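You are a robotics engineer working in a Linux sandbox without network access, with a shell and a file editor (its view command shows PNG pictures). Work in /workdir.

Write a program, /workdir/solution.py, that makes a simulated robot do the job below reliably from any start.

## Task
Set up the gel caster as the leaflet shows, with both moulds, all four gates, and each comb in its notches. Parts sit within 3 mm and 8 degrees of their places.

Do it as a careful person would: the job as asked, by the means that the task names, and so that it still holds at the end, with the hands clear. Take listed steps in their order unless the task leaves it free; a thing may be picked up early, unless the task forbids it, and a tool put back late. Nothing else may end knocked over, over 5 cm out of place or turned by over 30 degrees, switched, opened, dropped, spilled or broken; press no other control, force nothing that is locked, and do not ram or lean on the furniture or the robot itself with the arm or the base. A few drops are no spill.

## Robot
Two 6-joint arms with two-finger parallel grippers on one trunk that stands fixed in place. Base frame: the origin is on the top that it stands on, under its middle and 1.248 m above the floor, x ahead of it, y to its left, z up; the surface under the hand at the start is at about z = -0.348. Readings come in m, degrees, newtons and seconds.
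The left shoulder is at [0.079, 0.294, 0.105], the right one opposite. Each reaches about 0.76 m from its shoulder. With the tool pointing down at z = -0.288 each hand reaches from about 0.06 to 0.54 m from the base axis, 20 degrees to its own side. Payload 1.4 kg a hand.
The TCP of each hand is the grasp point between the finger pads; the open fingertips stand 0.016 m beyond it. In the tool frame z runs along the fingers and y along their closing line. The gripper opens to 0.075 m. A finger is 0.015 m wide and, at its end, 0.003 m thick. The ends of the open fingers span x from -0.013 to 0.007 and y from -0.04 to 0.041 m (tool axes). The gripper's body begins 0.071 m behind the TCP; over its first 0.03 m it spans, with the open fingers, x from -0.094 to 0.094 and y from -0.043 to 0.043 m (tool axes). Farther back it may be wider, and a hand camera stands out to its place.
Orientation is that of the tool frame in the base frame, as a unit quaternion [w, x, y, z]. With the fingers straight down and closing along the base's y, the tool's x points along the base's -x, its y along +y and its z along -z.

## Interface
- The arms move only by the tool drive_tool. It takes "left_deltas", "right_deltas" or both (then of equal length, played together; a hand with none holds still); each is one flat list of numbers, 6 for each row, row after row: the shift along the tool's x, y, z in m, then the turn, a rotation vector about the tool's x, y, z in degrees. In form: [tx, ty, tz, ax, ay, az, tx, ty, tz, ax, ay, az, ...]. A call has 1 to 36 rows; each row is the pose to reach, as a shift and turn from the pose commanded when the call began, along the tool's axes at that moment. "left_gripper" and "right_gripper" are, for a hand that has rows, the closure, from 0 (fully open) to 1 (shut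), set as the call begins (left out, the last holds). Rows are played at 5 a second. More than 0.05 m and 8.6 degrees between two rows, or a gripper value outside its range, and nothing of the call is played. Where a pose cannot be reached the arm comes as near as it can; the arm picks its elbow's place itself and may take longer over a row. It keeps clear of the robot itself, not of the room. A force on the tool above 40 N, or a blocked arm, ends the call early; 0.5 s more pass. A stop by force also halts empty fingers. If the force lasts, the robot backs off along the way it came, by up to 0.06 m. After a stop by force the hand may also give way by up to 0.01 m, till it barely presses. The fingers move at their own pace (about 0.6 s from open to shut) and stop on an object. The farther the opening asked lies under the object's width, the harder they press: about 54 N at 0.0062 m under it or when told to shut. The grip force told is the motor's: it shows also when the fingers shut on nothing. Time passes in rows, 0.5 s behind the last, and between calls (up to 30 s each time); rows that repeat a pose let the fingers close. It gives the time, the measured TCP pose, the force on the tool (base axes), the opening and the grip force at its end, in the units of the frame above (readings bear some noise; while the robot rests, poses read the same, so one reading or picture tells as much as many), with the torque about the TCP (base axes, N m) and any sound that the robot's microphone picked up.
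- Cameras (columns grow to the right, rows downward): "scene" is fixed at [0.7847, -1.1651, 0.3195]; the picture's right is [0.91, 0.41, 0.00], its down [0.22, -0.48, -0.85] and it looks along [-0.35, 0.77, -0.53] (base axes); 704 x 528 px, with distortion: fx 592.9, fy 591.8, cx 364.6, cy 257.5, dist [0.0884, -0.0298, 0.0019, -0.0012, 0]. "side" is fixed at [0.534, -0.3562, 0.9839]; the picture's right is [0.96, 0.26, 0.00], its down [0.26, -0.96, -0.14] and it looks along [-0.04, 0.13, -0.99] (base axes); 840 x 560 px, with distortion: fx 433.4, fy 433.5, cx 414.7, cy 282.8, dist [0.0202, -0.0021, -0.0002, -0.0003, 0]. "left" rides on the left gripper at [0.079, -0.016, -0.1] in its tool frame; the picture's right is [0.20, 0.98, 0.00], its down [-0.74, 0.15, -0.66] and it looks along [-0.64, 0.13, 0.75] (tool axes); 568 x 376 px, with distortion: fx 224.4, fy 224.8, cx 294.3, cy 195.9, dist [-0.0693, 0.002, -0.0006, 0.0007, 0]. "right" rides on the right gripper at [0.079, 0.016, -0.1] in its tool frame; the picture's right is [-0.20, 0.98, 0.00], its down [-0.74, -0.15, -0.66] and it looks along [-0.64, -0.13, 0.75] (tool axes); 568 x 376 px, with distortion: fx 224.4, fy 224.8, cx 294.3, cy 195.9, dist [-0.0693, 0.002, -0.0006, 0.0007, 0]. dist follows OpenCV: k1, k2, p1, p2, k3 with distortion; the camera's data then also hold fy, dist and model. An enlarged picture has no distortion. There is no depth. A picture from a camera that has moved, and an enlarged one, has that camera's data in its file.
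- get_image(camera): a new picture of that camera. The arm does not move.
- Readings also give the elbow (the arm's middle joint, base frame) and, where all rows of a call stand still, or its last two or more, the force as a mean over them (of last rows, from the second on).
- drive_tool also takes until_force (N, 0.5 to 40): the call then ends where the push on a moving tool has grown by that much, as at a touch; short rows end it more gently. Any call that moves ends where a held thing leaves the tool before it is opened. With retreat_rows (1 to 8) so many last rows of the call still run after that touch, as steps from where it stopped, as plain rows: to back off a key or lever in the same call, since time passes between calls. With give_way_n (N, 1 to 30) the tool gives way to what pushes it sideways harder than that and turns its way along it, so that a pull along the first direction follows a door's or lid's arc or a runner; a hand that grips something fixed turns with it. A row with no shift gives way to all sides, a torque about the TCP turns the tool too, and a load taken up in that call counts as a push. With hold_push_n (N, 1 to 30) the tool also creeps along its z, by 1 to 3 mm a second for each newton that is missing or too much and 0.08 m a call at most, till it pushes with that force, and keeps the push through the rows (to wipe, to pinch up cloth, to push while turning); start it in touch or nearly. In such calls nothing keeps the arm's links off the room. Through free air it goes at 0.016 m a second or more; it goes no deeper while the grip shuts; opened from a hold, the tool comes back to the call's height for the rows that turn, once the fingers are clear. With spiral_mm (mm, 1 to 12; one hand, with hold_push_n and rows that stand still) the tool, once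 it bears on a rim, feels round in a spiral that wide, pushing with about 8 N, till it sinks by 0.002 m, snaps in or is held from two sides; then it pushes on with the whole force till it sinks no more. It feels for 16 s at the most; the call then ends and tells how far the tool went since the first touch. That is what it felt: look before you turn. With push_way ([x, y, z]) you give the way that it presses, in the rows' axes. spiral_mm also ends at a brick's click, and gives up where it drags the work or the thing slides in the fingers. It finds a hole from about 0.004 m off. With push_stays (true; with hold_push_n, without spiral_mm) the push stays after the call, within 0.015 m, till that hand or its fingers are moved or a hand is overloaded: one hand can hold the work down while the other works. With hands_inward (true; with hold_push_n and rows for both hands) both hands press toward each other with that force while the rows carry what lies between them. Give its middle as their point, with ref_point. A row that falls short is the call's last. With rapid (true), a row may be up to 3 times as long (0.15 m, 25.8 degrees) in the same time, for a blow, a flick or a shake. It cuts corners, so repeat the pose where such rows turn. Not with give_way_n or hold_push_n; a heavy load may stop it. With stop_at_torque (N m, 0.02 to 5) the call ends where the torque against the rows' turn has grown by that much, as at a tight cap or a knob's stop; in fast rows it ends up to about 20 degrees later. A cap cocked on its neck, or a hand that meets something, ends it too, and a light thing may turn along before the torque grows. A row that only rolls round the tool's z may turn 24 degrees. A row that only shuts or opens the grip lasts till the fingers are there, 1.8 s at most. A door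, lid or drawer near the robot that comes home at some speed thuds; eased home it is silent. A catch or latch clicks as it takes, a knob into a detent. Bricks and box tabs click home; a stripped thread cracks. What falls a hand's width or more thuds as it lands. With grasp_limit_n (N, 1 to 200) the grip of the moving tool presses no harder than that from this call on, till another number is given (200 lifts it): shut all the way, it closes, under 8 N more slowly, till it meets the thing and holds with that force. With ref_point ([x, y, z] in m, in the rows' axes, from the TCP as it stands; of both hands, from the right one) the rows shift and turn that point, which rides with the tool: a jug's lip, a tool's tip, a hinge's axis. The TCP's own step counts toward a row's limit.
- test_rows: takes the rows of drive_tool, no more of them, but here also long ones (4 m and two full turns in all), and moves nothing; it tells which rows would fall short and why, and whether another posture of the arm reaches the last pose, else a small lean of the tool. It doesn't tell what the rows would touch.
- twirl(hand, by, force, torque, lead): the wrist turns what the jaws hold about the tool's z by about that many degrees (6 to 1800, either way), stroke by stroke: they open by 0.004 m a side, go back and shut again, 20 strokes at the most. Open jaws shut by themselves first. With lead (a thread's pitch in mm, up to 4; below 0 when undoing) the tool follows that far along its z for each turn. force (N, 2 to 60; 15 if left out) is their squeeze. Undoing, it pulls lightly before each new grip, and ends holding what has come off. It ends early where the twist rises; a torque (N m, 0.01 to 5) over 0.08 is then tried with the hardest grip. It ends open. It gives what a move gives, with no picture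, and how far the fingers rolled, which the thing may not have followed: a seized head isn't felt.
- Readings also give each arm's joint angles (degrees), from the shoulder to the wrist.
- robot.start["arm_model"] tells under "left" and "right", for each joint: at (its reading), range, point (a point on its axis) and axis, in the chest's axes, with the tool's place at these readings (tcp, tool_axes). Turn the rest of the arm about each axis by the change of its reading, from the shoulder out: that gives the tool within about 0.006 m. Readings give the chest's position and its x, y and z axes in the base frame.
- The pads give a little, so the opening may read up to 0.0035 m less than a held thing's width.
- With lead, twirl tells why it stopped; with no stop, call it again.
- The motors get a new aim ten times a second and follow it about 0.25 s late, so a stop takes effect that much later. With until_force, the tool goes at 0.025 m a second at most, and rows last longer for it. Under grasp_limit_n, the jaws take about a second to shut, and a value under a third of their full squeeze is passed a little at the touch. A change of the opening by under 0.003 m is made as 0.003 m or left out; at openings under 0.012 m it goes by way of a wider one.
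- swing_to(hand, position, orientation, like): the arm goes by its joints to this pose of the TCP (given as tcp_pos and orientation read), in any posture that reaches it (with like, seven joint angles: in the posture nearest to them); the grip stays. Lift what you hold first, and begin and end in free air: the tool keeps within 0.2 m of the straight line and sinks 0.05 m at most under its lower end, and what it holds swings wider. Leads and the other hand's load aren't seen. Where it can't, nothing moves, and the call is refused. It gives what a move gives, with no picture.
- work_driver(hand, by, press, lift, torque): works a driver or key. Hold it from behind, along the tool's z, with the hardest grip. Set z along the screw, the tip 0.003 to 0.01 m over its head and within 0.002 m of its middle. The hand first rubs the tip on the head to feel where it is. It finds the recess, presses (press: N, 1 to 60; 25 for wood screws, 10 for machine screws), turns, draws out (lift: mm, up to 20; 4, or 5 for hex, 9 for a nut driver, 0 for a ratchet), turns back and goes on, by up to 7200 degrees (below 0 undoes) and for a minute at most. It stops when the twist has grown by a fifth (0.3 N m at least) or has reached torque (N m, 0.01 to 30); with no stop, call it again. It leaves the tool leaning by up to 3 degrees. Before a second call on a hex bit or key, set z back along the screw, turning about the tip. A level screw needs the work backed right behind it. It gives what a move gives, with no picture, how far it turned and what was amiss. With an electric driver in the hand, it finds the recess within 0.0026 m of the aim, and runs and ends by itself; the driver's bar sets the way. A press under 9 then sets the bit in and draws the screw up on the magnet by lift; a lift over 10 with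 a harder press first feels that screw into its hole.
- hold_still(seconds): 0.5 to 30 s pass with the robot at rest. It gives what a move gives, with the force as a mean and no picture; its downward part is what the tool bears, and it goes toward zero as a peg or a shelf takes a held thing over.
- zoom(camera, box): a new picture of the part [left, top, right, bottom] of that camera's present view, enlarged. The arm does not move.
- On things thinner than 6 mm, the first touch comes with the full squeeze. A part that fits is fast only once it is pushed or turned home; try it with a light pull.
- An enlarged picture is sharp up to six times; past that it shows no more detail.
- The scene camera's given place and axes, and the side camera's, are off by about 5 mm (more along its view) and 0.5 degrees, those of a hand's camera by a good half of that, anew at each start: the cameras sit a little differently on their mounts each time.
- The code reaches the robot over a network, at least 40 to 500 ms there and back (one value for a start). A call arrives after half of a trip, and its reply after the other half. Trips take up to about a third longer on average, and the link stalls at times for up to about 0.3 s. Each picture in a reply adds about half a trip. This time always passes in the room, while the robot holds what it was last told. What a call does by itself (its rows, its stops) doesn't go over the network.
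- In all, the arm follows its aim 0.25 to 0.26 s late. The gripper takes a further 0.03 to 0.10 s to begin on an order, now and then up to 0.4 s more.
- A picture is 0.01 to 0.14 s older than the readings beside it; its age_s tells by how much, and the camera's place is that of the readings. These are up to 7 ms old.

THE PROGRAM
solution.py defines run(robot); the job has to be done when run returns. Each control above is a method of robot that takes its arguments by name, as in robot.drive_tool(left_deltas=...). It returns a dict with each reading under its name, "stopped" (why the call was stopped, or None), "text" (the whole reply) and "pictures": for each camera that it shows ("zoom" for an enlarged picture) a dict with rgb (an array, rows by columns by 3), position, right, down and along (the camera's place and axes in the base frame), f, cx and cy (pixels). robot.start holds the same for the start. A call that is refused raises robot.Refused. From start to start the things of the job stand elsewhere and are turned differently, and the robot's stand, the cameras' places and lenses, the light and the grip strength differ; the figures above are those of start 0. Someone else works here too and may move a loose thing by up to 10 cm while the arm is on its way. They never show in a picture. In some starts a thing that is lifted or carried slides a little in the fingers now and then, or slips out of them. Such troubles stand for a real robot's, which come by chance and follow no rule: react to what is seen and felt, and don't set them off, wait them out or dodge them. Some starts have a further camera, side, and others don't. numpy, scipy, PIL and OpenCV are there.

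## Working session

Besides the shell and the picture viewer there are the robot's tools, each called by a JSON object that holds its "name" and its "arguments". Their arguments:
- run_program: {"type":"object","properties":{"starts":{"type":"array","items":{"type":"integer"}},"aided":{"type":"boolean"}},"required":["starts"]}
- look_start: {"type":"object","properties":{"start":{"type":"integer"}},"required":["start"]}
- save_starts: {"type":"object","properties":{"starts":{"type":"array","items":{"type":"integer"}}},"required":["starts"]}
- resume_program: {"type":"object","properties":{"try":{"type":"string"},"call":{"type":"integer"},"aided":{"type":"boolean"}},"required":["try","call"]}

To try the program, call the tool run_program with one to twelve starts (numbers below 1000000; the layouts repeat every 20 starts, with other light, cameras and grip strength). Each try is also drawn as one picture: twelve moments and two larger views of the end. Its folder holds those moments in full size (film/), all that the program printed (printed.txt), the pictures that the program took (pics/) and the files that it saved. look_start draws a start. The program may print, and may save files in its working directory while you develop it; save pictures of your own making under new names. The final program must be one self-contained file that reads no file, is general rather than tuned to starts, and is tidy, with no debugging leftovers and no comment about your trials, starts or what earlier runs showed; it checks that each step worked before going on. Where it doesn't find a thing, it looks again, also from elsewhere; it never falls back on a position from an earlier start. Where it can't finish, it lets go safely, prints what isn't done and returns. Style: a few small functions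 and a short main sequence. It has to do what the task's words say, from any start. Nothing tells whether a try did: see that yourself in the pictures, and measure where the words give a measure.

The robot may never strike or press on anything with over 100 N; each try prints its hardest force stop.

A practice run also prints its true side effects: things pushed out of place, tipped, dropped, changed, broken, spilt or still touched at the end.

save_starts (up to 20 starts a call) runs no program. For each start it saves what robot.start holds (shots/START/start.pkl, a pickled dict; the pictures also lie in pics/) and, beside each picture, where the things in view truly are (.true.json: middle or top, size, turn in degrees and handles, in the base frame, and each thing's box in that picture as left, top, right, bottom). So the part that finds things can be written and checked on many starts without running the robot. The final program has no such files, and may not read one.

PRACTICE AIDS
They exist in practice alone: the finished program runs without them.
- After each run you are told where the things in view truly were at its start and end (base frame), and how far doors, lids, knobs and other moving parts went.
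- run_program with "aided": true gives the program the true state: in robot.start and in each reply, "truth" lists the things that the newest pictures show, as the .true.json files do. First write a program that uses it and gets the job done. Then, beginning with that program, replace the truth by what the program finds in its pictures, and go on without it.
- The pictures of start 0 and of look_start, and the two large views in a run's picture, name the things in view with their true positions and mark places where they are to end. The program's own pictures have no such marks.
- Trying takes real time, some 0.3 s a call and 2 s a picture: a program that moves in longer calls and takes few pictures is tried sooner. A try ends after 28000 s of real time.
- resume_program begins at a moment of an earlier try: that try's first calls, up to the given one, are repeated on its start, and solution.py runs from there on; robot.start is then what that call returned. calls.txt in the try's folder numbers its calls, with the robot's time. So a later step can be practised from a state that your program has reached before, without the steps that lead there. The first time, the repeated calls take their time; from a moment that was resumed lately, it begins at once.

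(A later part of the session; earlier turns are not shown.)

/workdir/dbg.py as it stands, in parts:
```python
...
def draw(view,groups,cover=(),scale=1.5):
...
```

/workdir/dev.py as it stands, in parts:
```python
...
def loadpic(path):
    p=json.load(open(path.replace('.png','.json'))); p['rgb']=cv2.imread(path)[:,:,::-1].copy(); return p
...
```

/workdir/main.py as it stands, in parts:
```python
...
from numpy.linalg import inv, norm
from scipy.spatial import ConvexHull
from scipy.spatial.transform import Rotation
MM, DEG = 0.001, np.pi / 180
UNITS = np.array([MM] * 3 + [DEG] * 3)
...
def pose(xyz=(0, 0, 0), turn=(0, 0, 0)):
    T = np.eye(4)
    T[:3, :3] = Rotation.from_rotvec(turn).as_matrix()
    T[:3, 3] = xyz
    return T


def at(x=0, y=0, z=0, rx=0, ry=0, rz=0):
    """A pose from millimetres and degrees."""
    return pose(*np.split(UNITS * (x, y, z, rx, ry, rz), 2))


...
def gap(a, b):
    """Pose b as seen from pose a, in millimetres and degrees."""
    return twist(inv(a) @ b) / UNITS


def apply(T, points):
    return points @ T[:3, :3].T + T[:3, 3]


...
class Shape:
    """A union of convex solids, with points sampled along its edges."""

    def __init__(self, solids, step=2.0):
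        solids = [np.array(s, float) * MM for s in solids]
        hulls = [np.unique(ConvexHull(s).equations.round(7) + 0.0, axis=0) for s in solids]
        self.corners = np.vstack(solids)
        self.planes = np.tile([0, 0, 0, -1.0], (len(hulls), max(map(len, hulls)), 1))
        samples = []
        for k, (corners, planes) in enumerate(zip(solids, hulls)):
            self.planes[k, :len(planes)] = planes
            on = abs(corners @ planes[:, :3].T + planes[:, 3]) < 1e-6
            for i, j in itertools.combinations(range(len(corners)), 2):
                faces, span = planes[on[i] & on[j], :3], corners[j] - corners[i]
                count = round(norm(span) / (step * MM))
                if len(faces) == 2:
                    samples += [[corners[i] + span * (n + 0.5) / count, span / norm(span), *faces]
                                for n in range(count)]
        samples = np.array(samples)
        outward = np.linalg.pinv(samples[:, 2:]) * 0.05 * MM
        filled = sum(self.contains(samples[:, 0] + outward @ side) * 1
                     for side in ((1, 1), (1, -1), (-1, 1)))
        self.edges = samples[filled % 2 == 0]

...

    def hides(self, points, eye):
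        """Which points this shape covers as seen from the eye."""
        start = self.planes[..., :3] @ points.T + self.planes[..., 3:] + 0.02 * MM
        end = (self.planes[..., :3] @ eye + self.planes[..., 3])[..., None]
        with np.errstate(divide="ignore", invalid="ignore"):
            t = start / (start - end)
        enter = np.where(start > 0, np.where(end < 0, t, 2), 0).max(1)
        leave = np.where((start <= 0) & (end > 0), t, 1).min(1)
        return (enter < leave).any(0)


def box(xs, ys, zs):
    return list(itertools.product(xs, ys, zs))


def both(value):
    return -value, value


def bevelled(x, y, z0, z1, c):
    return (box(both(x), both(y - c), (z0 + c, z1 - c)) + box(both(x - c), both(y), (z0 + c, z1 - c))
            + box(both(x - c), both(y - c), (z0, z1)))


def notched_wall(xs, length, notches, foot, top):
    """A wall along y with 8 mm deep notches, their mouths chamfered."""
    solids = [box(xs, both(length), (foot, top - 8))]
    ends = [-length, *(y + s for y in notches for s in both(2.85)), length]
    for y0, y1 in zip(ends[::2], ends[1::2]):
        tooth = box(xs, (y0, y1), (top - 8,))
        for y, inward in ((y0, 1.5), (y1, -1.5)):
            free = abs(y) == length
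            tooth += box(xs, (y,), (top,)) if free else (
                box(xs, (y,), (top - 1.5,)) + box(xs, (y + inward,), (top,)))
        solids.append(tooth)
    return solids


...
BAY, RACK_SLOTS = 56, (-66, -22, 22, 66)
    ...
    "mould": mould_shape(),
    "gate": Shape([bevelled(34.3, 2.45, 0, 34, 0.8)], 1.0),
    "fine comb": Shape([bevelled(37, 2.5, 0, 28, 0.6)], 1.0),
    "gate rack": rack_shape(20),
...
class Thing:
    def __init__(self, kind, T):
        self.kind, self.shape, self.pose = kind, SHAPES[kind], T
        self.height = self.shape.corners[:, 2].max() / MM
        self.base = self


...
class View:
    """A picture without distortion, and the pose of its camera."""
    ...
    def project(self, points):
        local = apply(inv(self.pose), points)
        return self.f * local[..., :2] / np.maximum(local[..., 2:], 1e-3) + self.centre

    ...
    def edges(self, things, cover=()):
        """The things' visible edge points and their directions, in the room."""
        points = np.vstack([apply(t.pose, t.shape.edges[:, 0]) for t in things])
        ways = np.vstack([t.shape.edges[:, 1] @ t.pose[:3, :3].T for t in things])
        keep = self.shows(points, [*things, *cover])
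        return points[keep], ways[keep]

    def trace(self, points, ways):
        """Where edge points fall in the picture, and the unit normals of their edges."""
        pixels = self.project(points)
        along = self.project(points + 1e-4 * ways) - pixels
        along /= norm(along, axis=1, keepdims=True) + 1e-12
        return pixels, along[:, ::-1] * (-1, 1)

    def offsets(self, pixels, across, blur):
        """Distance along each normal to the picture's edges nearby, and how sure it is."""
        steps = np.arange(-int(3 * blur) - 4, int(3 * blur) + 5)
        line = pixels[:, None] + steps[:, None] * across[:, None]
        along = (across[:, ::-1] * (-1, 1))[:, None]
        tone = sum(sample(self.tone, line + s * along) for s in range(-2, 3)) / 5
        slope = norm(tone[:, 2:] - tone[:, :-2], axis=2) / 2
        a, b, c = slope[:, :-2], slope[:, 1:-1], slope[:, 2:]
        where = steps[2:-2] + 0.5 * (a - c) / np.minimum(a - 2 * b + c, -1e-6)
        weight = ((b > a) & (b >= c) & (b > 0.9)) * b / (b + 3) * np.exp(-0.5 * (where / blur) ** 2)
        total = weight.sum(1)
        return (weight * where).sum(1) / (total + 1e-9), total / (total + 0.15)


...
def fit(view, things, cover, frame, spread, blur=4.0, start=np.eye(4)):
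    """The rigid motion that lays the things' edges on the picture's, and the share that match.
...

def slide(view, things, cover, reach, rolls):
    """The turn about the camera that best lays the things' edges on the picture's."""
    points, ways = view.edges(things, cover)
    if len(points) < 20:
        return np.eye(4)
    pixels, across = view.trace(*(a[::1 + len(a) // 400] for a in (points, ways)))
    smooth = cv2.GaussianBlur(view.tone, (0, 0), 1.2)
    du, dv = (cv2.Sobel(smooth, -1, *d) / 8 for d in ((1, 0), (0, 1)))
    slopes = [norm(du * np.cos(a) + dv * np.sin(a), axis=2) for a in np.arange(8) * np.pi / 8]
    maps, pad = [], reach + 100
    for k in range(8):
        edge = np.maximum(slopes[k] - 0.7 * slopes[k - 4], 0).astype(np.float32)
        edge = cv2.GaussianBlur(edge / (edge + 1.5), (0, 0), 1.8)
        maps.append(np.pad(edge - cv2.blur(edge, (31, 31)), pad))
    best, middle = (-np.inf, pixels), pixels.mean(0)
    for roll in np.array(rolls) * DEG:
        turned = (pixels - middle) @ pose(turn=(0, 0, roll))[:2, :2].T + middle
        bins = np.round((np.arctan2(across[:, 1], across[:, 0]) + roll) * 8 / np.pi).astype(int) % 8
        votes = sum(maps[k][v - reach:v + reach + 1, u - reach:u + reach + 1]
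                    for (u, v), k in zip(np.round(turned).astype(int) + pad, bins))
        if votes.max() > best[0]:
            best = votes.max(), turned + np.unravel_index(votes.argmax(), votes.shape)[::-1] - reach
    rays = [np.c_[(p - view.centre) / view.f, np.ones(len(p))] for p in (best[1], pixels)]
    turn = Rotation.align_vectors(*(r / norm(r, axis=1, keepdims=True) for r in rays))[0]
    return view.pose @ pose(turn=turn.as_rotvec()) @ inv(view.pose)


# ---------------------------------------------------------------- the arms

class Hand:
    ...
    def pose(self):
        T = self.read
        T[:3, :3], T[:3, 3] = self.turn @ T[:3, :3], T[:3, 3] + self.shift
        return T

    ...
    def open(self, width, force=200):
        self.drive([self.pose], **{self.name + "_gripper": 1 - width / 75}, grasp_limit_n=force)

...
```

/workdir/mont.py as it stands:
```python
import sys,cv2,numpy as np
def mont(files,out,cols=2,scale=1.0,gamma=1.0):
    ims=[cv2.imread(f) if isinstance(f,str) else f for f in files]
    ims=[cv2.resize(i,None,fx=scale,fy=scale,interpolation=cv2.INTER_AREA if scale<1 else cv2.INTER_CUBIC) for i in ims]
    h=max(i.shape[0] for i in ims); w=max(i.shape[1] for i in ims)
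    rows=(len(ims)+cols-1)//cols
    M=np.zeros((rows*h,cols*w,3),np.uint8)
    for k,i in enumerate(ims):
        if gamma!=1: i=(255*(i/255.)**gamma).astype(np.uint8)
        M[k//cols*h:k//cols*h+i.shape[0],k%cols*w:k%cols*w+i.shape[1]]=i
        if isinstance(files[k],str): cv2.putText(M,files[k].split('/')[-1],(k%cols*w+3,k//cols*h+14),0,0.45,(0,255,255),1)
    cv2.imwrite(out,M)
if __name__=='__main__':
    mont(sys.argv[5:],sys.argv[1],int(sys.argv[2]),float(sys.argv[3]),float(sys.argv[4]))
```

View /workdir/runs/011_start0/film.png

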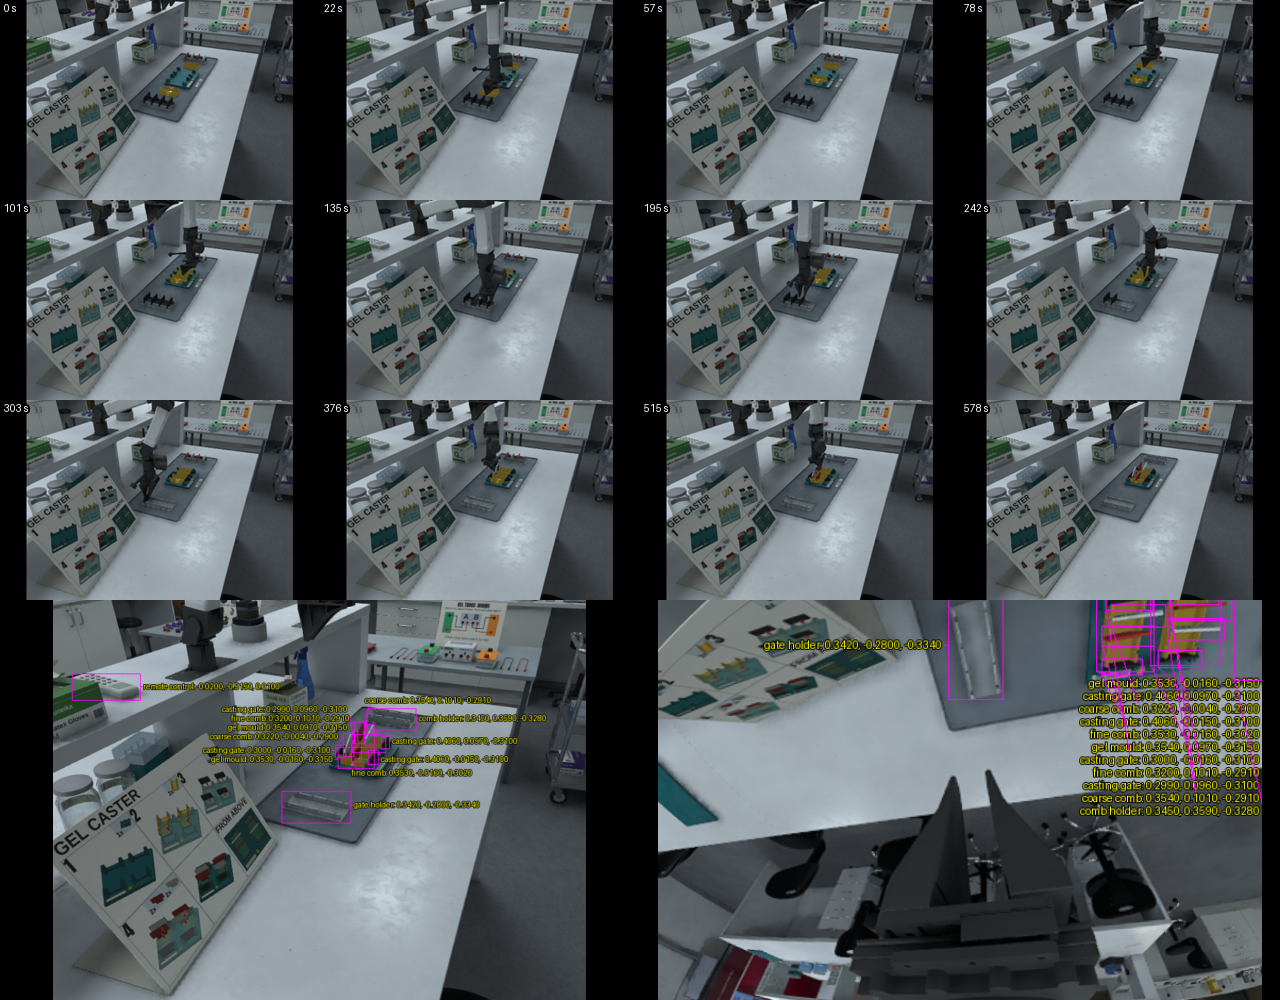

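```bash
cd /workdir && sed 's/  [a-z]* joints allow.*//' runs/011_start0/printed.txt | awk '/PICK right gate/{c++} c==1' | grep -v '^   #' | head -26 | cut -c1-170;  sed 's/  [a-z]* joints allow.*//' runs/011_start0/printed.txt | awk '/PICK left .*comb/{c++} c==1' | cut -c1-170
```

```text
PICK right gate [ 409. -280. -333.] lean -25
 L35 #96 r gate rack sc 0.49 corr [-0.7  8.9  2.7  1.7 -2.5 -4.4]
 L36 #98 r gate rack sc 0.45 corr [-0.2 10.4  2.3  0.6 -2.5 -3.8]
 L37 #99 r gate rack sc 0.47 corr [-0.  10.5  2.3  0.2 -2.5 -3.6]
 L38 #101 r gate rack sc 0.45 corr [-0.7  9.9  3.   0.3 -2.2 -3.7]
 L39 #103 r gate rack sc 0.45 corr [-0.6  7.8  3.6  0.5 -2.2 -3.8]
 L40 #105 r gate rack sc 0.45 corr [-0.6  6.6  3.3  0.6 -2.2 -4. ]
 L41 #107 r gate rack sc 0.45 corr [-0.7  5.2  3.6  0.3 -2.3 -4.1]
 L42 #110 r gate rack sc 0.43 corr [-0.9  6.9  3.  -0.1 -2.4 -3.3] held [11.   1.1 33.8 -1.2 -2.2  1. ] true-est [-10.5  -0.1  -2.4  -1. ] tilt 1
PLACE right [ 406.5   96.  -327. ]
 L43 #115 r caster sc 0.75 corr [-5.3  1.   2.8  2.  -1.1 -4.1] held [-4.9  5.5 47.5  1.4 -1.7 -0.5] true-est [ 0.3 -0.6 -2.4 -0.5] tilt 2
 L44 #117 r caster sc 0.77 corr [-5.6  0.9  3.   2.1 -1.  -4.1] held [ 3.7 -3.2 35.8 -0.9 -1.2 -0.2] true-est [ 0.5 -0.4 -2.8 -0.8] tilt 1
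 L45 #119 r caster sc 0.76 corr [-5.8  0.9  2.8  2.2 -0.9 -4. ] held [ 0.8 -1.  32.2  0.2 -0.5  0.2] true-est [ 1.3 -1.4 -3.2 -1.2] tilt 2
 L46 #121 r caster sc 0.75 corr [-5.1  1.3  2.6  2.2 -1.1 -4.2] held [-0.8  0.6 31.  -0.3 -0.2  0.2] true-est [ 1.8 -1.1 -4.  -1.2] tilt 3
 L47 #123 r caster sc 0.76 corr [-5.3  1.7  2.3  2.2 -1.  -4. ] held [ 1.1 -1.2 30.4 -0.1 -0.2  0.5] true-est [ 1.9 -1.3 -4.4 -1.5] tilt 3
 L48 #125 r caster sc 0.74 corr [-4.9  1.4  1.3  2.5 -1.  -4.1] held [-2.6  1.6 26.8 -0.  -0.2  0.4] true-est [ 1.7 -1.1 -3.8 -1.4] tilt 3
 L49 #127 r caster sc 0.75 corr [-5.   1.3  1.1  2.4 -0.9 -3.9] held [-2.1  0.5 27.8 -0.3 -0.3 -0.1] true-est [ 2.1 -1.  -3.8 -0.9] tilt 3
 L50 #129 r caster sc 0.77 corr [-3.7  1.4  1.3  2.4 -0.8 -4. ] held [ 2.1 -3.3 33.8 -0.3 -0.7 -0.1] true-est [ 2.1 -1.2 -4.8 -1.9] tilt 3
 L51 #131 r caster sc 0.76 corr [-3.4  1.7  1.2  2.5 -0.8 -4.1] held [ 1.4 -1.  32.   0.  -0.3  0.2] true-est [ 2.6 -1.5 -5.  -1.2] tilt 4
 L52 #134 r caster sc 0.73 corr [-3.2  1.3  1.4  2.5 -1.  -4.2] held [-1.9  1.5 24.7 -0.1  0.  -0. ] true-est [ 1.9 -1.  -4.7 -1. ] tilt 4
 L53 #136 r caster sc 0.74 corr [-3.2  2.1  1.2  2.5 -1.  -4.1] held [-0.8  0.7 20.2  0.1  0.8  0.4] true-est [ 2.7 -1.2 -4.2 -1.4] tilt 5
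 L54 #138 r caster sc 0.71 corr [-3.2  2.2  0.5  2.4 -1.1 -4.1] held [-3.7  0.7  6.9 -0.3  2.6  0.4] true-est [ 4.2 -1.2 -3.7 -0.4] tilt 5
 L55 #140 r caster sc 0.71 corr [-1.1  1.2  1.9  2.2 -1.  -4.3] held [-4.2  0.7  3.9  0.7 -0.1  0.2] true-est [ 5.3 -1.1 -3.9 -0.2] tilt 2
 L56 #143 r caster sc 0.40 corr [-1.1  0.1  1.   2.  -0.6 -3.7]
PICK left coarse comb [ 409.   360.  -320.5] lean -5
   #279 l rows 2 d [-0.  0.  0.  0.  0.  0.] F [ 0.   0.6 -0.3] w 24.0 g 0
   #280 l rows 21 d [-58.6  12.9 334.1   3.6  -3.9  89.5] F [-1.2  0.1  2.2] w 24.0 g 0
   #281 l rows 2 d [ 2.8  1.6 10.5 -0.4 -0.1  0.2] F [-0.4  0.2  1.4] w 24.0 g 0
 L112 #282 l comb rack sc 0.41 corr [ 1.3 15.3 -1.9 -0.3  4.3 -0.9]
   #283 l rows 3 d [ 2.3 -2.3 25.7 -0.6  2.  -0. ] F [-0.5 -0.2  1.6] w 24.0 g 0
 L113 #284 l comb rack sc 0.40 corr [ 1.1 17.1 -2.2  0.5  4.3 -0.8]
 L114 #285 l comb rack sc 0.40 corr [ 1.2 17.5 -2.3  0.2  4.4 -0.9]
   #286 l rows 4 d [ 1.3 -3.6 26.6  0.3  0.5 -0.6] F [ 0.1  0.4  1.2] w 24.0 g 0
 L115 #287 l comb rack sc 0.37 corr [ 1.2 19.9 -1.7  0.8  4.5 -0.9]
   #288 l rows 2 d [-1.5  0.   0.9  0.1 -0.3  0.1] F [ 0.4  0.6  1.8] w 24.0 g 0
 L116 #289 l comb rack sc 0.37 corr [ 1.2 20.2 -1.7  0.5  4.5 -0.8]
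   #290 l rows 2 d [-0.  0.  0. -0. -0. -0.] F [ 1.6 -1.   0.9] w 4.4 g 22
   #291 l rows 6 d [ -3.3   2.6 -34.7   0.    0.   -0. ] F [-0.5 -0.4 -2.4] w 4.4 g 22
 L117 #292 l comb rack sc 0.34 corr [ 1.6 20.6 -4.5 -0.3  5.2 -1. ] held [ 0.2  2.3 29.6  1.5  0.7 -0.5] true-est [-0.4  1.1  0.4  0.5] tilt 0
PLACE left [ 321.  -16. -308.]
   #293 l rows 3 d [ -3.4   2.7 -35.7  -0.   -0.   -0. ] F [ 1.3 -0.2 -1.8] w 4.4 g 22
   #294 l rows 17 d [-373.7  -91.5   29.2   -1.5    0.8   -0.4] F [-1.7  2.4  1.1] w 4.4 g 22
   #295 l rows 2 d [ 2.2 -2.9  6.5 -0.3  0.4 -0.2] F [ 0.6  1.4  1.2] w 4.4 g 22
 L118 #296 l caster sc 0.70 corr [ 6.6 20.2 -2.4  3.1  2.7 -0.6] held [ 2.9 -5.9 51.5 -1.6 -3.1 -0.1] true-est [22.  -1.5 -0.2  0.1] tilt 6
   #297 l rows 2 d [-0.  -6.9 17.   1.6 -3.1 -0.3] F [-0.6  1.1  1.4] w 4.4 g 22
 L119 #298 l caster sc 0.70 corr [ 6.2 18.8 -2.2  3.3  2.6 -0.9] held [ 1.3 -0.7 35.2 -0.8 -0.4 -0.3] true-est [20.8 -1.4 -0.9  0.3] tilt 4
   #299 l rows 2 d [-0.3 -0.6  3.7  0.6 -0.2 -0.3] F [-1.7  1.6  1.5] w 4.4 g 22
 L120 #300 l caster sc 0.70 corr [ 6.2 19.6 -2.4  3.3  2.5 -0.8] held [ 0.  -0.2 30.5 -0.3  1.5 -0.5] true-est [20.6 -0.7 -0.5  0.5] tilt 3
   #301 l rows 2 d [-0.4 -0.1  0.4  0.2  1.  -0.3] F [-1.5  1.7  1.6] w 4.4 g 22
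 L121 #302 l caster sc 0.70 corr [ 6.5 19.8 -2.3  3.3  2.6 -0.7] held [-1.8 -1.  30.6  0.1  1.5  0. ] true-est [20.5 -1.  -0.6  1. ] tilt 4
   #303 l rows 2 d [ 0.9 -0.7  0.3 -0.1  1.   0. ] F [-0.7  1.6  1.9] w 4.4 g 22
 L122 #304 l caster sc 0.70 corr [ 7.3 20.  -2.1  3.1  2.6 -0.6] held [-1.2 -0.1 30.3  0.3  1.8  0. ] true-est [20.8 -0.9 -1.1  1. ] tilt 4
   #305 l rows 2 d [ 0.4 -0.2  0.2 -0.2  1.3  0.1] F [-1.   1.4  2.2] w 4.4 g 22
 L123 #306 l caster sc 0.69 corr [ 8.3 19.7 -1.8  3.3  2.5 -0.5] held [-1.5 -0.1 30.7  0.2  1.1 -0.2] true-est [21.2 -0.8 -0.8  1.2] tilt 5
   #307 l rows 2 d [ 0.8 -0.1  0.5 -0.1  0.8 -0.1] F [-1.3  2.   0.9] w 4.4 g 22
 L124 #308 l caster sc 0.70 corr [ 7.7 20.  -1.8  3.2  2.6 -0.6] held [-0.1  1.  30.1  0.3  1.3 -0.4] true-est [20.8 -0.8 -1.1  1.4] tilt 6
   #309 l rows 2 d [-0.3  0.6  0.1 -0.2  0.9 -0.3] F [-0.1  2.8  1.3] w 4.4 g 22
 L125 #310 l caster sc 0.70 corr [ 8.  20.5 -1.4  3.3  2.7 -0.6] held [ 2.2  0.4 31.2  0.1 -0.5  0. ] true-est [19.9 -1.4 -0.8  2. ] tilt 7
   #311 l rows 2 d [-1.4  0.1  0.9 -0.1 -0.4  0. ] F [-1.1  1.9  1.1] w 4.4 g 22
 L126 #312 l caster sc 0.70 corr [ 8.2 20.7 -1.6  3.3  2.8 -0.5] held [ 3.1  1.4 30.1  0.2 -0.5  0. ] true-est [19.  -1.4 -1.7  2. ] tilt 7
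   #313 l rows 2 d [-2.   0.9  0.2 -0.1 -0.4  0. ] F [ 0.1  0.1 -0.1] w 4.4 g 22
   #314 l rows 3 d [-0.8 -0.1  4.5  0.  -0.2 -0. ] F [-1.2  1.6  2.3] w 4.4 g 22
 L127 #315 l caster sc 0.70 corr [ 7.4 19.9 -1.7  3.4  2.5 -0.6] held [-0.8 -0.9 25.5 -0.5  0.4 -0. ] true-est [18.6 -1.2 -0.8  2. ] tilt 7
   #316 l rows 3 d [ 0.8 -1.   6.4  0.4  0.3 -0. ] F [-1.   2.2  1.5] w 4.4 g 22
 L128 #317 l caster sc 0.71 corr [ 7.7 20.1 -1.7  3.3  2.4 -0.6] held [ 0.2 -0.7 19.5 -0.4  1.9 -0.3] true-est [18.3 -1.3 -1.4  2.3] tilt 7
   #318 l rows 4 d [-0.2 -1.   9.5  0.3  1.3 -0.2] F [-1.   0.7  9.6] w 4.4 g 22
 L129 #319 l caster sc 0.70 corr [ 7.5 18.4 -0.2  3.5  2.5 -0.7] held [-0.6 -0.4 16.3  0.1 -1.7 -0.5] true-est [19.  -0.4 -1.3  2.5] tilt 11
   #320 l rows 6 d [ 1.6 -1.4 17.6 -0.1 -1.2 -0.4] F [-2.4 -2.3 16.5] w 4.4 g 19
 L130 #321 l caster sc 0.68 corr [ 7.3 17.2  0.4  3.1  2.3 -1.1] held [-7.9 -1.7  2.4 -1.2 -2.2 -0.6] true-est [20.8 -0.6  9.3  3.6] tilt 29
   #322 l rows 2 d [ 0.  0.  0.  0.  0.  0.] F [-0.6  0.7  0.4] w 18.4 g 0
   #323 l rows 4 d [ -1.6   1.9 -29.9   0.   -0.   -0. ] F [ 1.9 -2.2 -2.2] w 18.4 g 0
 L131 #324 l caster sc 0.50 corr [ 6.8 17.2 -1.1  5.4  3.5 -0.6]
```

```bash
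cd /workdir/runs/011_start0 && python3 ../../mont.py ../../v/a.png 2 0.8 1 L041.jpg L051.jpg L116.jpg L121.jpg; python3 -c "
import cv2; print(cv2.imread('L041.jpg').shape)"
```

```text
(566, 852, 3)
```

View /workdir/v/a.png

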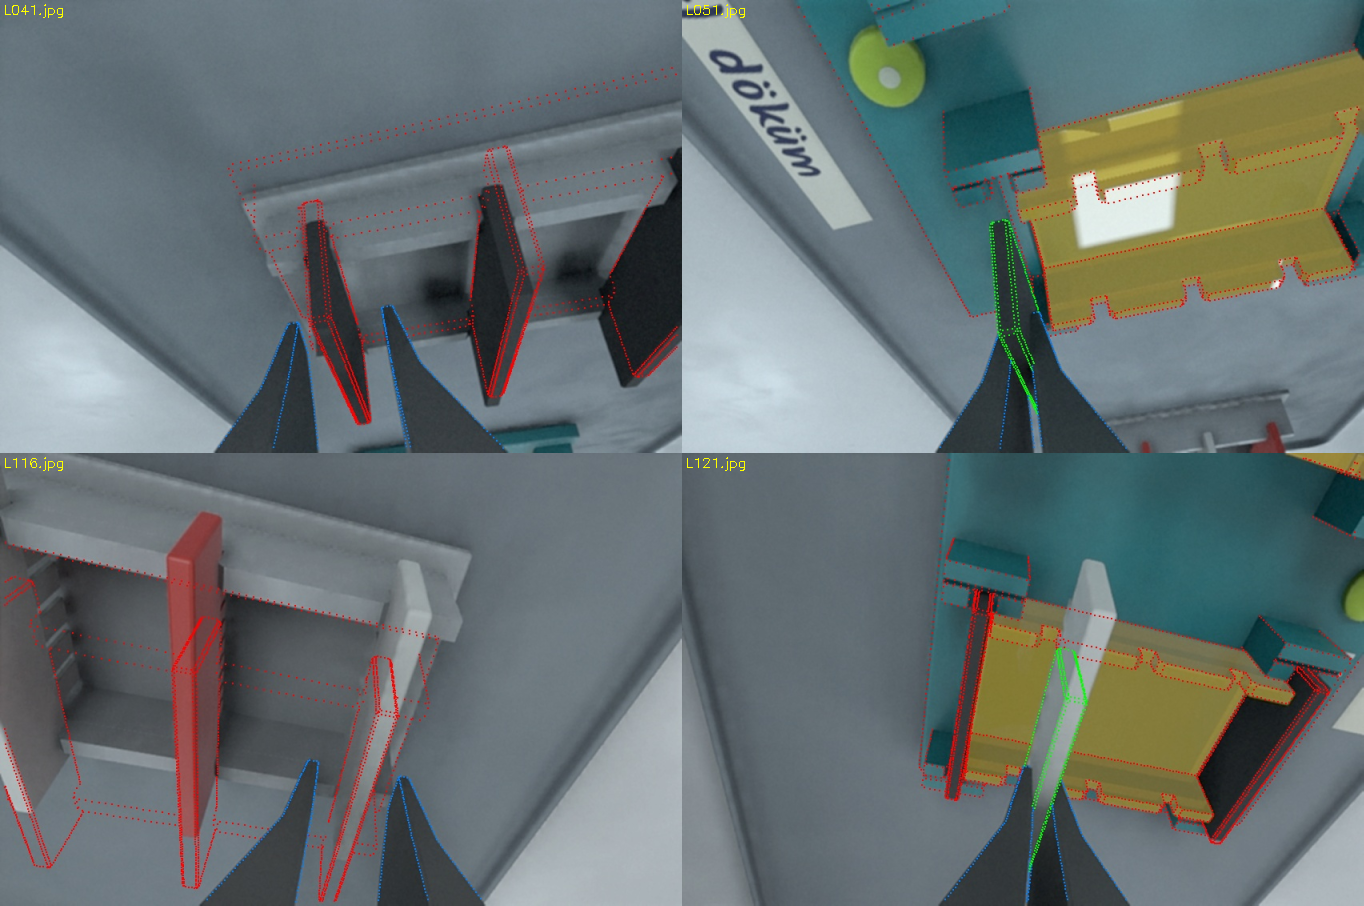

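```bash
cd /workdir && ls runs/011_start0/pics | sed -n 9,16p; cat runs/011_start0/pics/282_zoom.json; head -c 600 runs/011_start0/pics/282_zoom.true.json; cd runs/011_start0; python3 - <<'E'
import cv2
a=cv2.imread('pics/289_zoom.png'); b=cv2.imread('pics/107_zoom.png'); c=cv2.imread('pics/292_zoom.png'); d=cv2.imread('pics/131_zoom.png')
import sys; sys.path.insert(0,'/workdir')
from mont import mont
mont([a[30:230,100:400],b[130:330,200:500],c[30:230,250:550],d[150:350,170:470]],'/workdir/v/a.png',2,2.3,0.7)
E
```

```text
001_zoom.json
001_zoom.png
002_zoom.json
002_zoom.png
010_zoom.json
010_zoom.png
012_zoom.json
012_zoom.png
{"position": [0.2734, -0.369, -0.2084], "right": [-0.9902, 0.1131, 0.0817], "down": [0.1379, 0.7031, 0.6975], "along": [0.0214, 0.7019, -0.7119], "f": 403.0, "cx": 283.2, "cy": 320.7, "age_s": 0.019}head: cannot open 'runs/011_start0/pics/282_zoom.true.json' for reading: No such file or directory
[ WARN:0@0.048] global loadsave.cpp:275 findDecoder imread_('pics/131_zoom.png'): can't open/read file: check file path/integrity
Traceback (most recent call last):
  File "<stdin>", line 5, in <module>
TypeError: 'NoneType' object is not subscriptable
```

View /workdir/v/a.png

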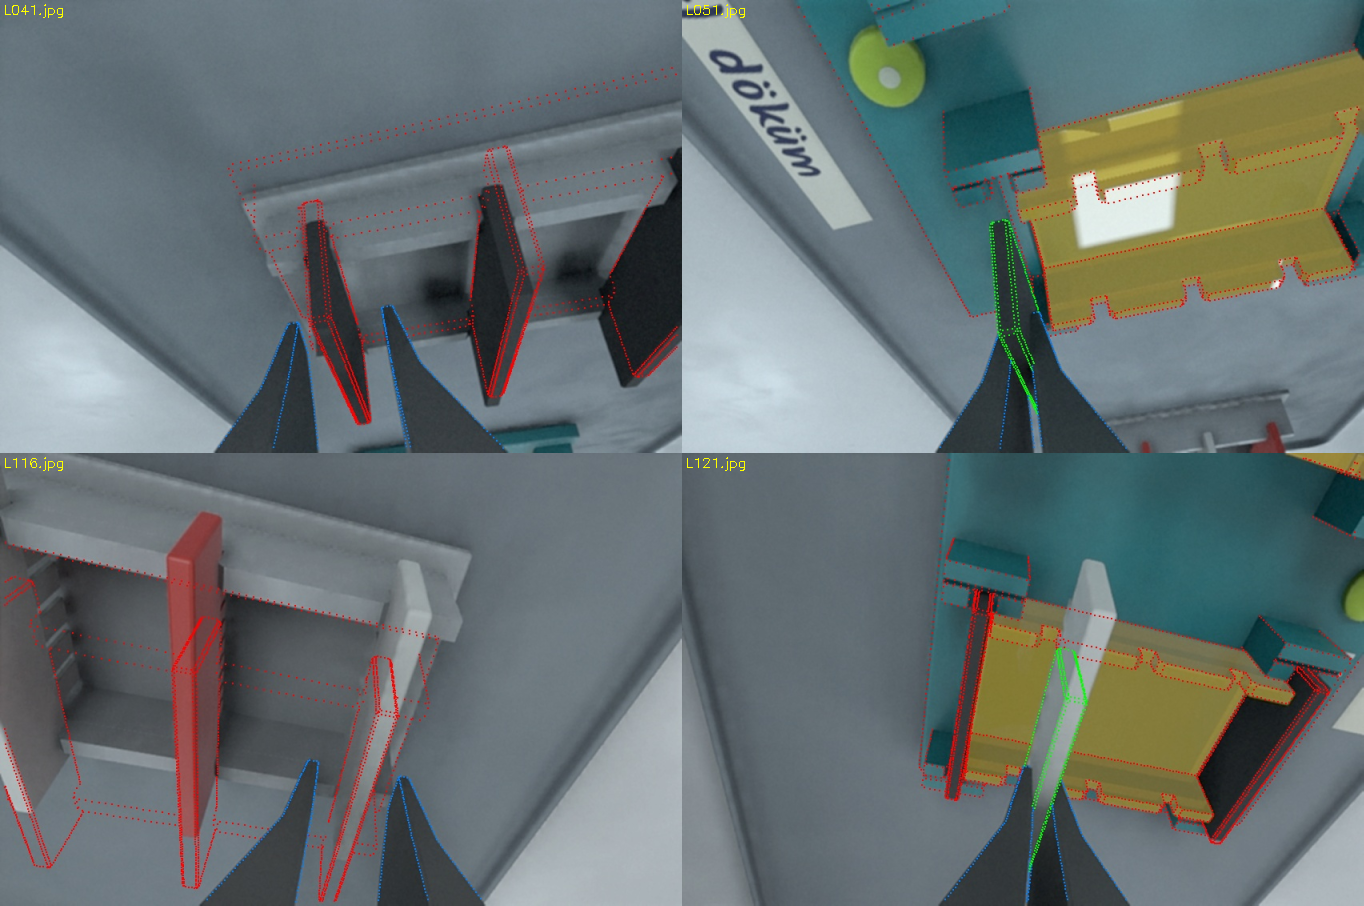

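```bash
cd /workdir/runs/011_start0 && ls pics | grep zoom.png | sed 's/_zoom.png//' | tr '\n' ' '; echo; sed -n 1,14p calls.txt; wc -l calls.txt
```

```text
001 002 010 012 013 016 018 020 022 031 034 036 038 040 043 045 048 051 061 063 064 067 074 077 079 081 084 086 088 090 093 096 099 101 103 107 117 119 120 122 124 127 129 132 138 141 143 145 147 149 152 154 156 159 161 164 166 169 175 177 178 181 183 185 187 191 196 198 201 203 205 207 209 211 213 217 219 221 223 226 232 234 235 237 241 246 248 250 253 255 257 259 262 269 271 272 274 276 278 280 282 284 287 289 292 296 298 301 303 305 307 309 312 320 322 323 326 328 331 335 337 339 342 344 346 348 350 352 355 357 359 361 365 370 372 373 375 377 380 383 387 389 391 393 395 397 400 402 404 406 408 410 412 415 421 423 424 426 428 430 432 434 437 441 444 446 448 450 452 454 456 458 461 463 465 467 470 476 478 479 481 483 485 487 489 492 498 500 502 504 506 508 510 512 514 516 518 521 
1 0.2 s zoom
2 0.6 s zoom
3 5.5 s drive_tool
4 6.7 s drive_tool
5 7.8 s drive_tool
6 11.8 s drive_tool
7 13.1 s drive_tool
8 13.3 s zoom
9 15.0 s drive_tool
10 15.2 s zoom
11 15.6 s zoom
12 16.9 s drive_tool
13 17.1 s zoom
14 18.9 s drive_tool
477 calls.txt
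```

```bash
cd /workdir/runs/011_start0; python3 - <<'E'
import cv2,glob
F=sorted(glob.glob('pics/*_zoom.png'))[1:]
a,b,c,d=[cv2.imread(F[k]) for k in (116,41,121,51)]
import sys; sys.path.insert(0,'/workdir')
from mont import mont
mont([a[30:260,100:400],b[130:360,200:500],c[60:290,220:520],d[150:380,170:470]],'/workdir/v/a.png',2,2.3,0.7)
E
```

```text
(no output)
```

View /workdir/v/a.png

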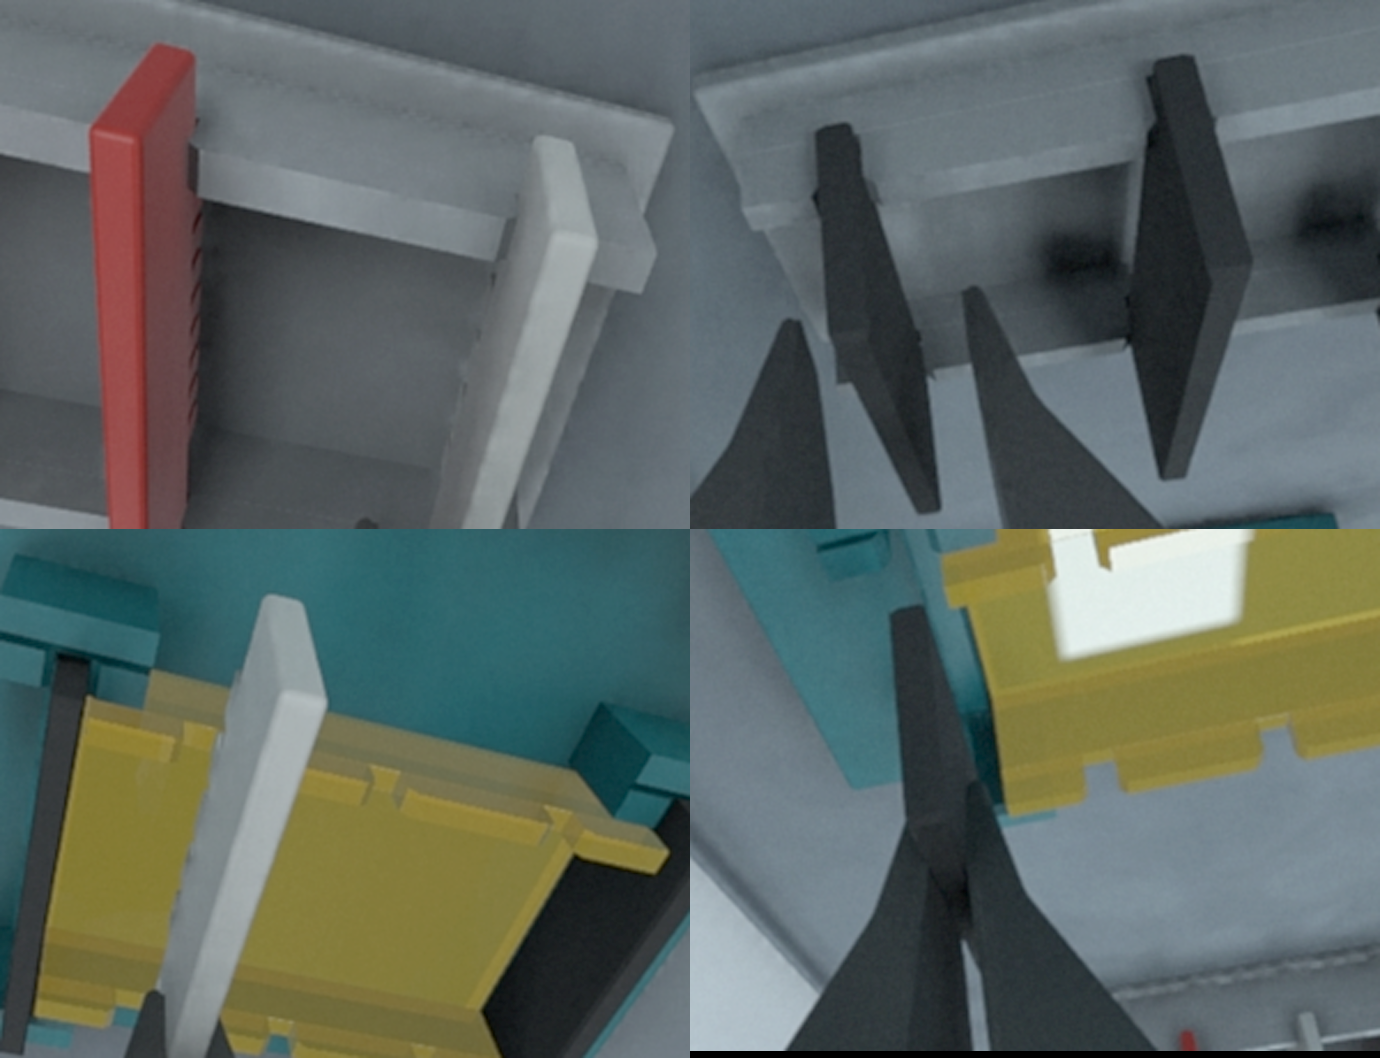

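```bash
cd /workdir && python3 - <<'E'
s=open('main.py').read()
a=s.index('def slide('); b=s.index('# ---------------------------------------------------------------- the arms')
s=s[:a]+'''def guesses(view, things, cover, frame, reach, count):
    """The motions within reach (mm, degrees, in frame) that best lay the edges on the picture's."""
    points, ways = (a[::1 + len(a) // 300] for a in view.edges(things, cover))
    if len(points) < 20:
        return [np.eye(4)]
    pixels, across = view.trace(points, ways)
    axes = []
    for limit, way in zip(reach, np.eye(6)):
        pace = norm(view.project(apply(frame @ at(*way) @ inv(frame), points)) - pixels, axis=1).mean()
        half = round(limit * pace / 4)
        axes.append(np.linspace(-limit, limit, 2 * half + 1) if half else [0])
    grid = np.stack(np.meshgrid(*axes, indexing="ij"), -1)
    moves = (grid * UNITS).reshape(-1, 6)
    motions = np.tile(np.eye(4), (len(moves), 1, 1))
    motions[:, :3, :3], motions[:, :3, 3] = Rotation.from_rotvec(moves[:, 3:]).as_matrix(), moves[:, :3]
    motions = frame @ motions @ inv(frame)
    maps, votes = view.edge_maps(), []
    bins = np.round(np.arctan2(across[:, 1], across[:, 0]) * 8 / np.pi).astype(int) % 8
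    for batch in np.array_split(inv(view.pose) @ motions, 1 + len(motions) // 2000):
        x, y, z = np.moveaxis((batch[:, :3, :3] @ points.T + batch[:, :3, 3:]).astype(np.float32), 1, 0)
        u, v = (np.clip(view.f * w / z + c + 0.5, 0, n - 1).astype(int)
                for w, c, n in zip((x, y), view.centre, view.size))
        votes.append(maps[bins, v, u].mean(1))
    votes = np.concatenate(votes).reshape(grid.shape[:-1])
    peaks = np.flatnonzero(votes == maximum_filter(votes, 5))
    return motions[peaks[np.argsort(-votes.ravel()[peaks])[:count]]]


def search(view, things, cover, frame, spread, reach, count=5):
    """Like fit, from the best few guesses."""
    fits = [fit(view, things, cover, frame, spread, 4, start)
            for start in guesses(view, things, cover, frame, reach, count)]
    return max(fits, key=lambda found: found[1])


'''+s[b:]
s=s.replace('''    def offsets(self''','''    def edge_maps(self):
        """How much each pixel stands out as an edge, for eight directions."""
        smooth = cv2.GaussianBlur(self.tone, (0, 0), 1.0)
        du, dv = (cv2.Sobel(smooth, -1, *d) / 8 for d in ((1, 0), (0, 1)))
        slopes = [norm(du * np.cos(a) + dv * np.sin(a), axis=2) for a in np.arange(8) * np.pi / 8]
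        maps = []
        for k in range(8):
            edge = np.maximum(slopes[k] - 0.7 * slopes[k - 4], 0).astype(np.float32)
            edge = cv2.GaussianBlur(edge / (edge + 1.5), (0, 0), 2.0)
            maps.append(np.pad((edge - cv2.blur(edge, (31, 31)))[1:-1, 1:-1], 1))
        return np.array(maps)

    def offsets(self''')
s=s.replace("from scipy.spatial import ConvexHull","from scipy.ndimage import maximum_filter\nfrom scipy.spatial import ConvexHull")
s=s.replace('''    def __init__(self, solids, step=2.0):
''','''    def __init__(self, solids, step=2.0, rounding=0.0):
        self.rounding = rounding * MM
''')
s=s.replace('''    def hides(self''','''    def outline(self, eye):
        """The edge points, moved out to where the rounded edges are seen from the eye."""
        points, normals = self.edges[:, 0], self.edges[:, 2:]
        facing = (normals * (eye - points)[:, None]).sum(2)
        mix = np.where(facing.prod(1, keepdims=True) < 0, abs(facing[:, ::-1]), 1)
        outward = (normals * mix[..., None]).sum(1)
        return points + self.rounding * outward / norm(outward, axis=1, keepdims=True)

    def hides(self''')
s=s.replace("np.vstack([apply(t.pose, t.shape.edges[:, 0]) for t in things])","np.vstack([apply(t.pose, t.shape.outline((inv(t.pose) @ self.pose)[:3, 3])) for t in things])")
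a=s.index('def bevelled('); b=s.index('def notched_wall')
s=s[:a]+'''def plate_shape(length, height, r):
    return Shape([box(both(length / 2 - r), both(2.5 - r), (r, height - r))], 1.0, r)


'''+s[b:]
s=s.replace("Shape([bevelled(34.3, 2.45, 0, 34, 0.8)], 1.0)","plate_shape(68.4, 34, 0.7)").replace("Shape([bevelled(37, 2.5, 0, 28, 0.6)], 1.0)","plate_shape(74, 28, 0.8)")
s=s.replace("self.height = self.shape.corners[:, 2].max() / MM","self.height = (self.shape.corners[:, 2].max() + self.shape.rounding) / MM")
open('main.py','w').write(s)
E
cat > t9.py <<'E'
import glob,re,time,dbg
from dev import loadpic
from main import *
from mont import mont
np.set_printoptions(precision=1,suppress=True,linewidth=200)
F=sorted(glob.glob('runs/011_start0/pics/*_zoom.png'))[1:]
C=pose((0.353,0.04,-0.344))@at(rz=90)
gr=Thing('gate rack',C@at(-320,10)); cr=Thing('comb rack',C@at(320,10))
G=[Thing('gate',gr.pose@at(0,y,11)) for y in RACK_SLOTS]; K=[Thing('fine comb',cr.pose@at(0,y,23)) for y in RACK_SLOTS]
txt=open('runs/011_start0/printed.txt').read()
ims=[]
for L,hand,grp in [(35,'right',[gr]+G),(36,'right',[gr]+G),(41,'right',[gr]+G),(112,'left',[cr]+K),(113,'left',[cr]+K),(116,'left',[cr]+K)]:
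    v=View(loadpic(F[L]))
    sg=1 if hand=='right' else -1
    eye=np.eye(4); eye[:3,3]=(0.079,0.016*sg,-0.1); eye[:3,:3]=Rotation.from_matrix(np.array([[-0.2*sg,0.98,0],[-0.74,-0.15*sg,-0.66],[-0.64,-0.13*sg,0.75]]).T).as_matrix()
    read=v.pose@inv(eye)
    sh,tu=((1.4,5,1.5),(2,-3.5,-4.3)) if hand=='right' else ((2,14,-0.5),(2,3.6,-0.7))
    T=read.copy(); T[:3,:3]=at(0,0,0,*tu)[:3,:3]@T[:3,:3]; T[:3,3]+=np.array(sh)*MM
    v.pose=T@eye
    fing=[Thing('finger'+s,T@at(y=k*12)) for s,k in(('+',1),('-',-1))]
    frame=pose(T[:3,3])
    t=time.time(); gs=guesses(v,grp,fing,frame,(30,30,6,0,0,3),5); t1=time.time()
    res=[fit(v,grp,fing,frame,[10]*3+[3]*3,4,g) for g in gs]
    print(L,'t %.2f %.2f'%(t1-t,time.time()-t1))
    for g,(mo,sc) in zip(gs,res):
        tr=inv(mo)@T; print('  ',gap(frame,g@frame),'%.2f'%sc,(tr[:3,3]-read[:3,3])/MM,Rotation.from_matrix(tr[:3,:3]@read[:3,:3].T).as_rotvec()/DEG)
    mo=max(res,key=lambda r:r[1])[0]; v.pose=inv(mo)@v.pose
    ims.append(dbg.draw(v,[grp],[Thing(f.kind,inv(mo)@f.pose) for f in fing],1.2))
mont(ims,'v/a.png',2)
E
python3 t9.py
```

```text
35 t 0.47 0.30
   [ 2.9 13.3 -4.   0.   0.   0. ] 0.75 [-0.  -4.6  4.2] [ 0.1 -2.5 -4.1]
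   [ 2.9 -3.3 -4.   0.   0.   0. ] 0.50 [  0.1  10.    4. ] [ 0.5 -2.4 -4.4]
   [-21.4  11.7  -2.    0.    0.    1.5] 0.30 [22.7 -5.   3.9] [ 0.4 -3.5 -5.1]
   [ 20.  10.   0.   0.   0.   0.] 0.30 [-15.8  -4.    2.1] [ 0.5 -1.9 -3.8]
   [ 10. -10.   6.   0.   0.   3.] 0.36 [-7.7 14.2 -5.6] [ 4.1 -3.2 -6.6]
36 t 0.36 0.30
   [ 2.7  9.4 -2.   0.   0.   0. ] 0.74 [ 0.1 -4.6  4.4] [ 0.  -2.4 -4.1]
   [ 1.4 -5.6 -4.   0.   0.  -1.5] 0.42 [  0.1  12.    4.4] [ 0.3 -2.6 -3.1]
   [ 2.7 30.  -2.   0.   0.  -1.5] 0.36 [  0.2 -26.2   4.4] [-0.1 -2.4 -3.8]
   [-4.1 15.  -6.   0.   0.   1.5] 0.40 [ 4.9 -7.7  6.3] [ 1.9 -2.9 -4.5]
   [ 20.5   9.4   0.    0.    0.    1.5] 0.30 [-19.1  -3.    1.9] [ 0.7 -2.9 -4.4]
41 t 0.43 0.27
   [ 1.2 12.  -3.   0.   0.   0. ] 0.74 [ 0.2 -6.4  4.2] [ 0.2 -2.3 -4.3]
   [  1.2  12.    6.    0.    0.    0. ] 0.32 [-0.4 -6.  -4.1] [ 2.4 -4.4 -4.5]
   [ 1.2 -6.   6.   0.   0.   1.5] 0.31 [ 0.2  9.7 -3.4] [ 3.3 -4.  -6. ]
   [-4.8 16.  -6.   0.   0.   1.5] 0.38 [ 5.  -8.7  6. ] [ 1.7 -3.2 -5.3]
   [-8.4 30.   6.   0.   0.  -1.5] 0.29 [ 11.3 -27.4  -5. ] [ 0.5 -2.3 -4.3]
112 t 0.26 0.32
   [  7.9  20.    0.    0.    0.    0. ] 0.79 [-4.5 -0.7  0.9] [-1.6  4.4 -0.7]
   [ 7.9  1.7  0.   0.   0.   0. ] 0.40 [-4.2 13.2 -0. ] [ 2.1  4.6 -0.7]
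   [ 7.9  6.7  0.   0.   0.   0. ] 0.45 [-4.3  7.5 -0.1] [ 1.7  4.6 -0.7]
   [  6.3 -18.3  -3.    0.    0.   -3. ] 0.28 [-4.7 41.7  0.8] [-4.4  4.3  2.3]
   [  7.9 -13.3  -3.    0.    0.    1.5] 0.29 [-4.3 29.2  0.5] [ 2.3  4.5 -0.8]
113 t 0.38 0.31
   [  7.1  16.5   0.    0.    0.    0. ] 0.76 [-4.3  0.8  0.8] [-1.8  4.4 -0.4]
   [ 7.1 -3.   0.   0.   0.   0. ] 0.40 [-4.2 19.6  0.4] [ 0.3  4.5 -0.6]
   [ 7.1  3.   0.   0.   0.   0. ] 0.43 [-4.2 12.6  0.3] [ 0.7  4.5 -0.7]
   [ 1.4 -4.5 -3.   0.   0.   0. ] 0.29 [-0.7 22.6  3.7] [-1.3  2.2  0. ]
   [ 1.4 15.  -3.   0.   0.   0. ] 0.43 [-0.3  0.6  3. ] [-0.2  2.6  0.2]
116 t 0.52 0.26
   [ 6.2 14.3 -2.   0.   0.   0. ] 0.71 [-4.2  0.8  0.9] [-1.8  4.4 -0.4]
   [ 6.2  8.6 -2.   0.   0.   0. ] 0.48 [-4.2  5.8  0.9] [-0.7  4.4 -0.5]
   [ 6.2 -1.4 -2.   0.   0.   0. ] 0.40 [-4.2 16.6  0.9] [-0.3  4.4 -0.5]
   [ 6.2 -7.1 -2.   0.   0.   0. ] 0.36 [-4.3 22.4  0.8] [ 0.8  4.4 -0.4]
   [ 6.2 27.1 -2.   0.   0.   0. ] 0.45 [ -4.1 -11.6   0.8] [-1.2  4.5 -0.4]
```

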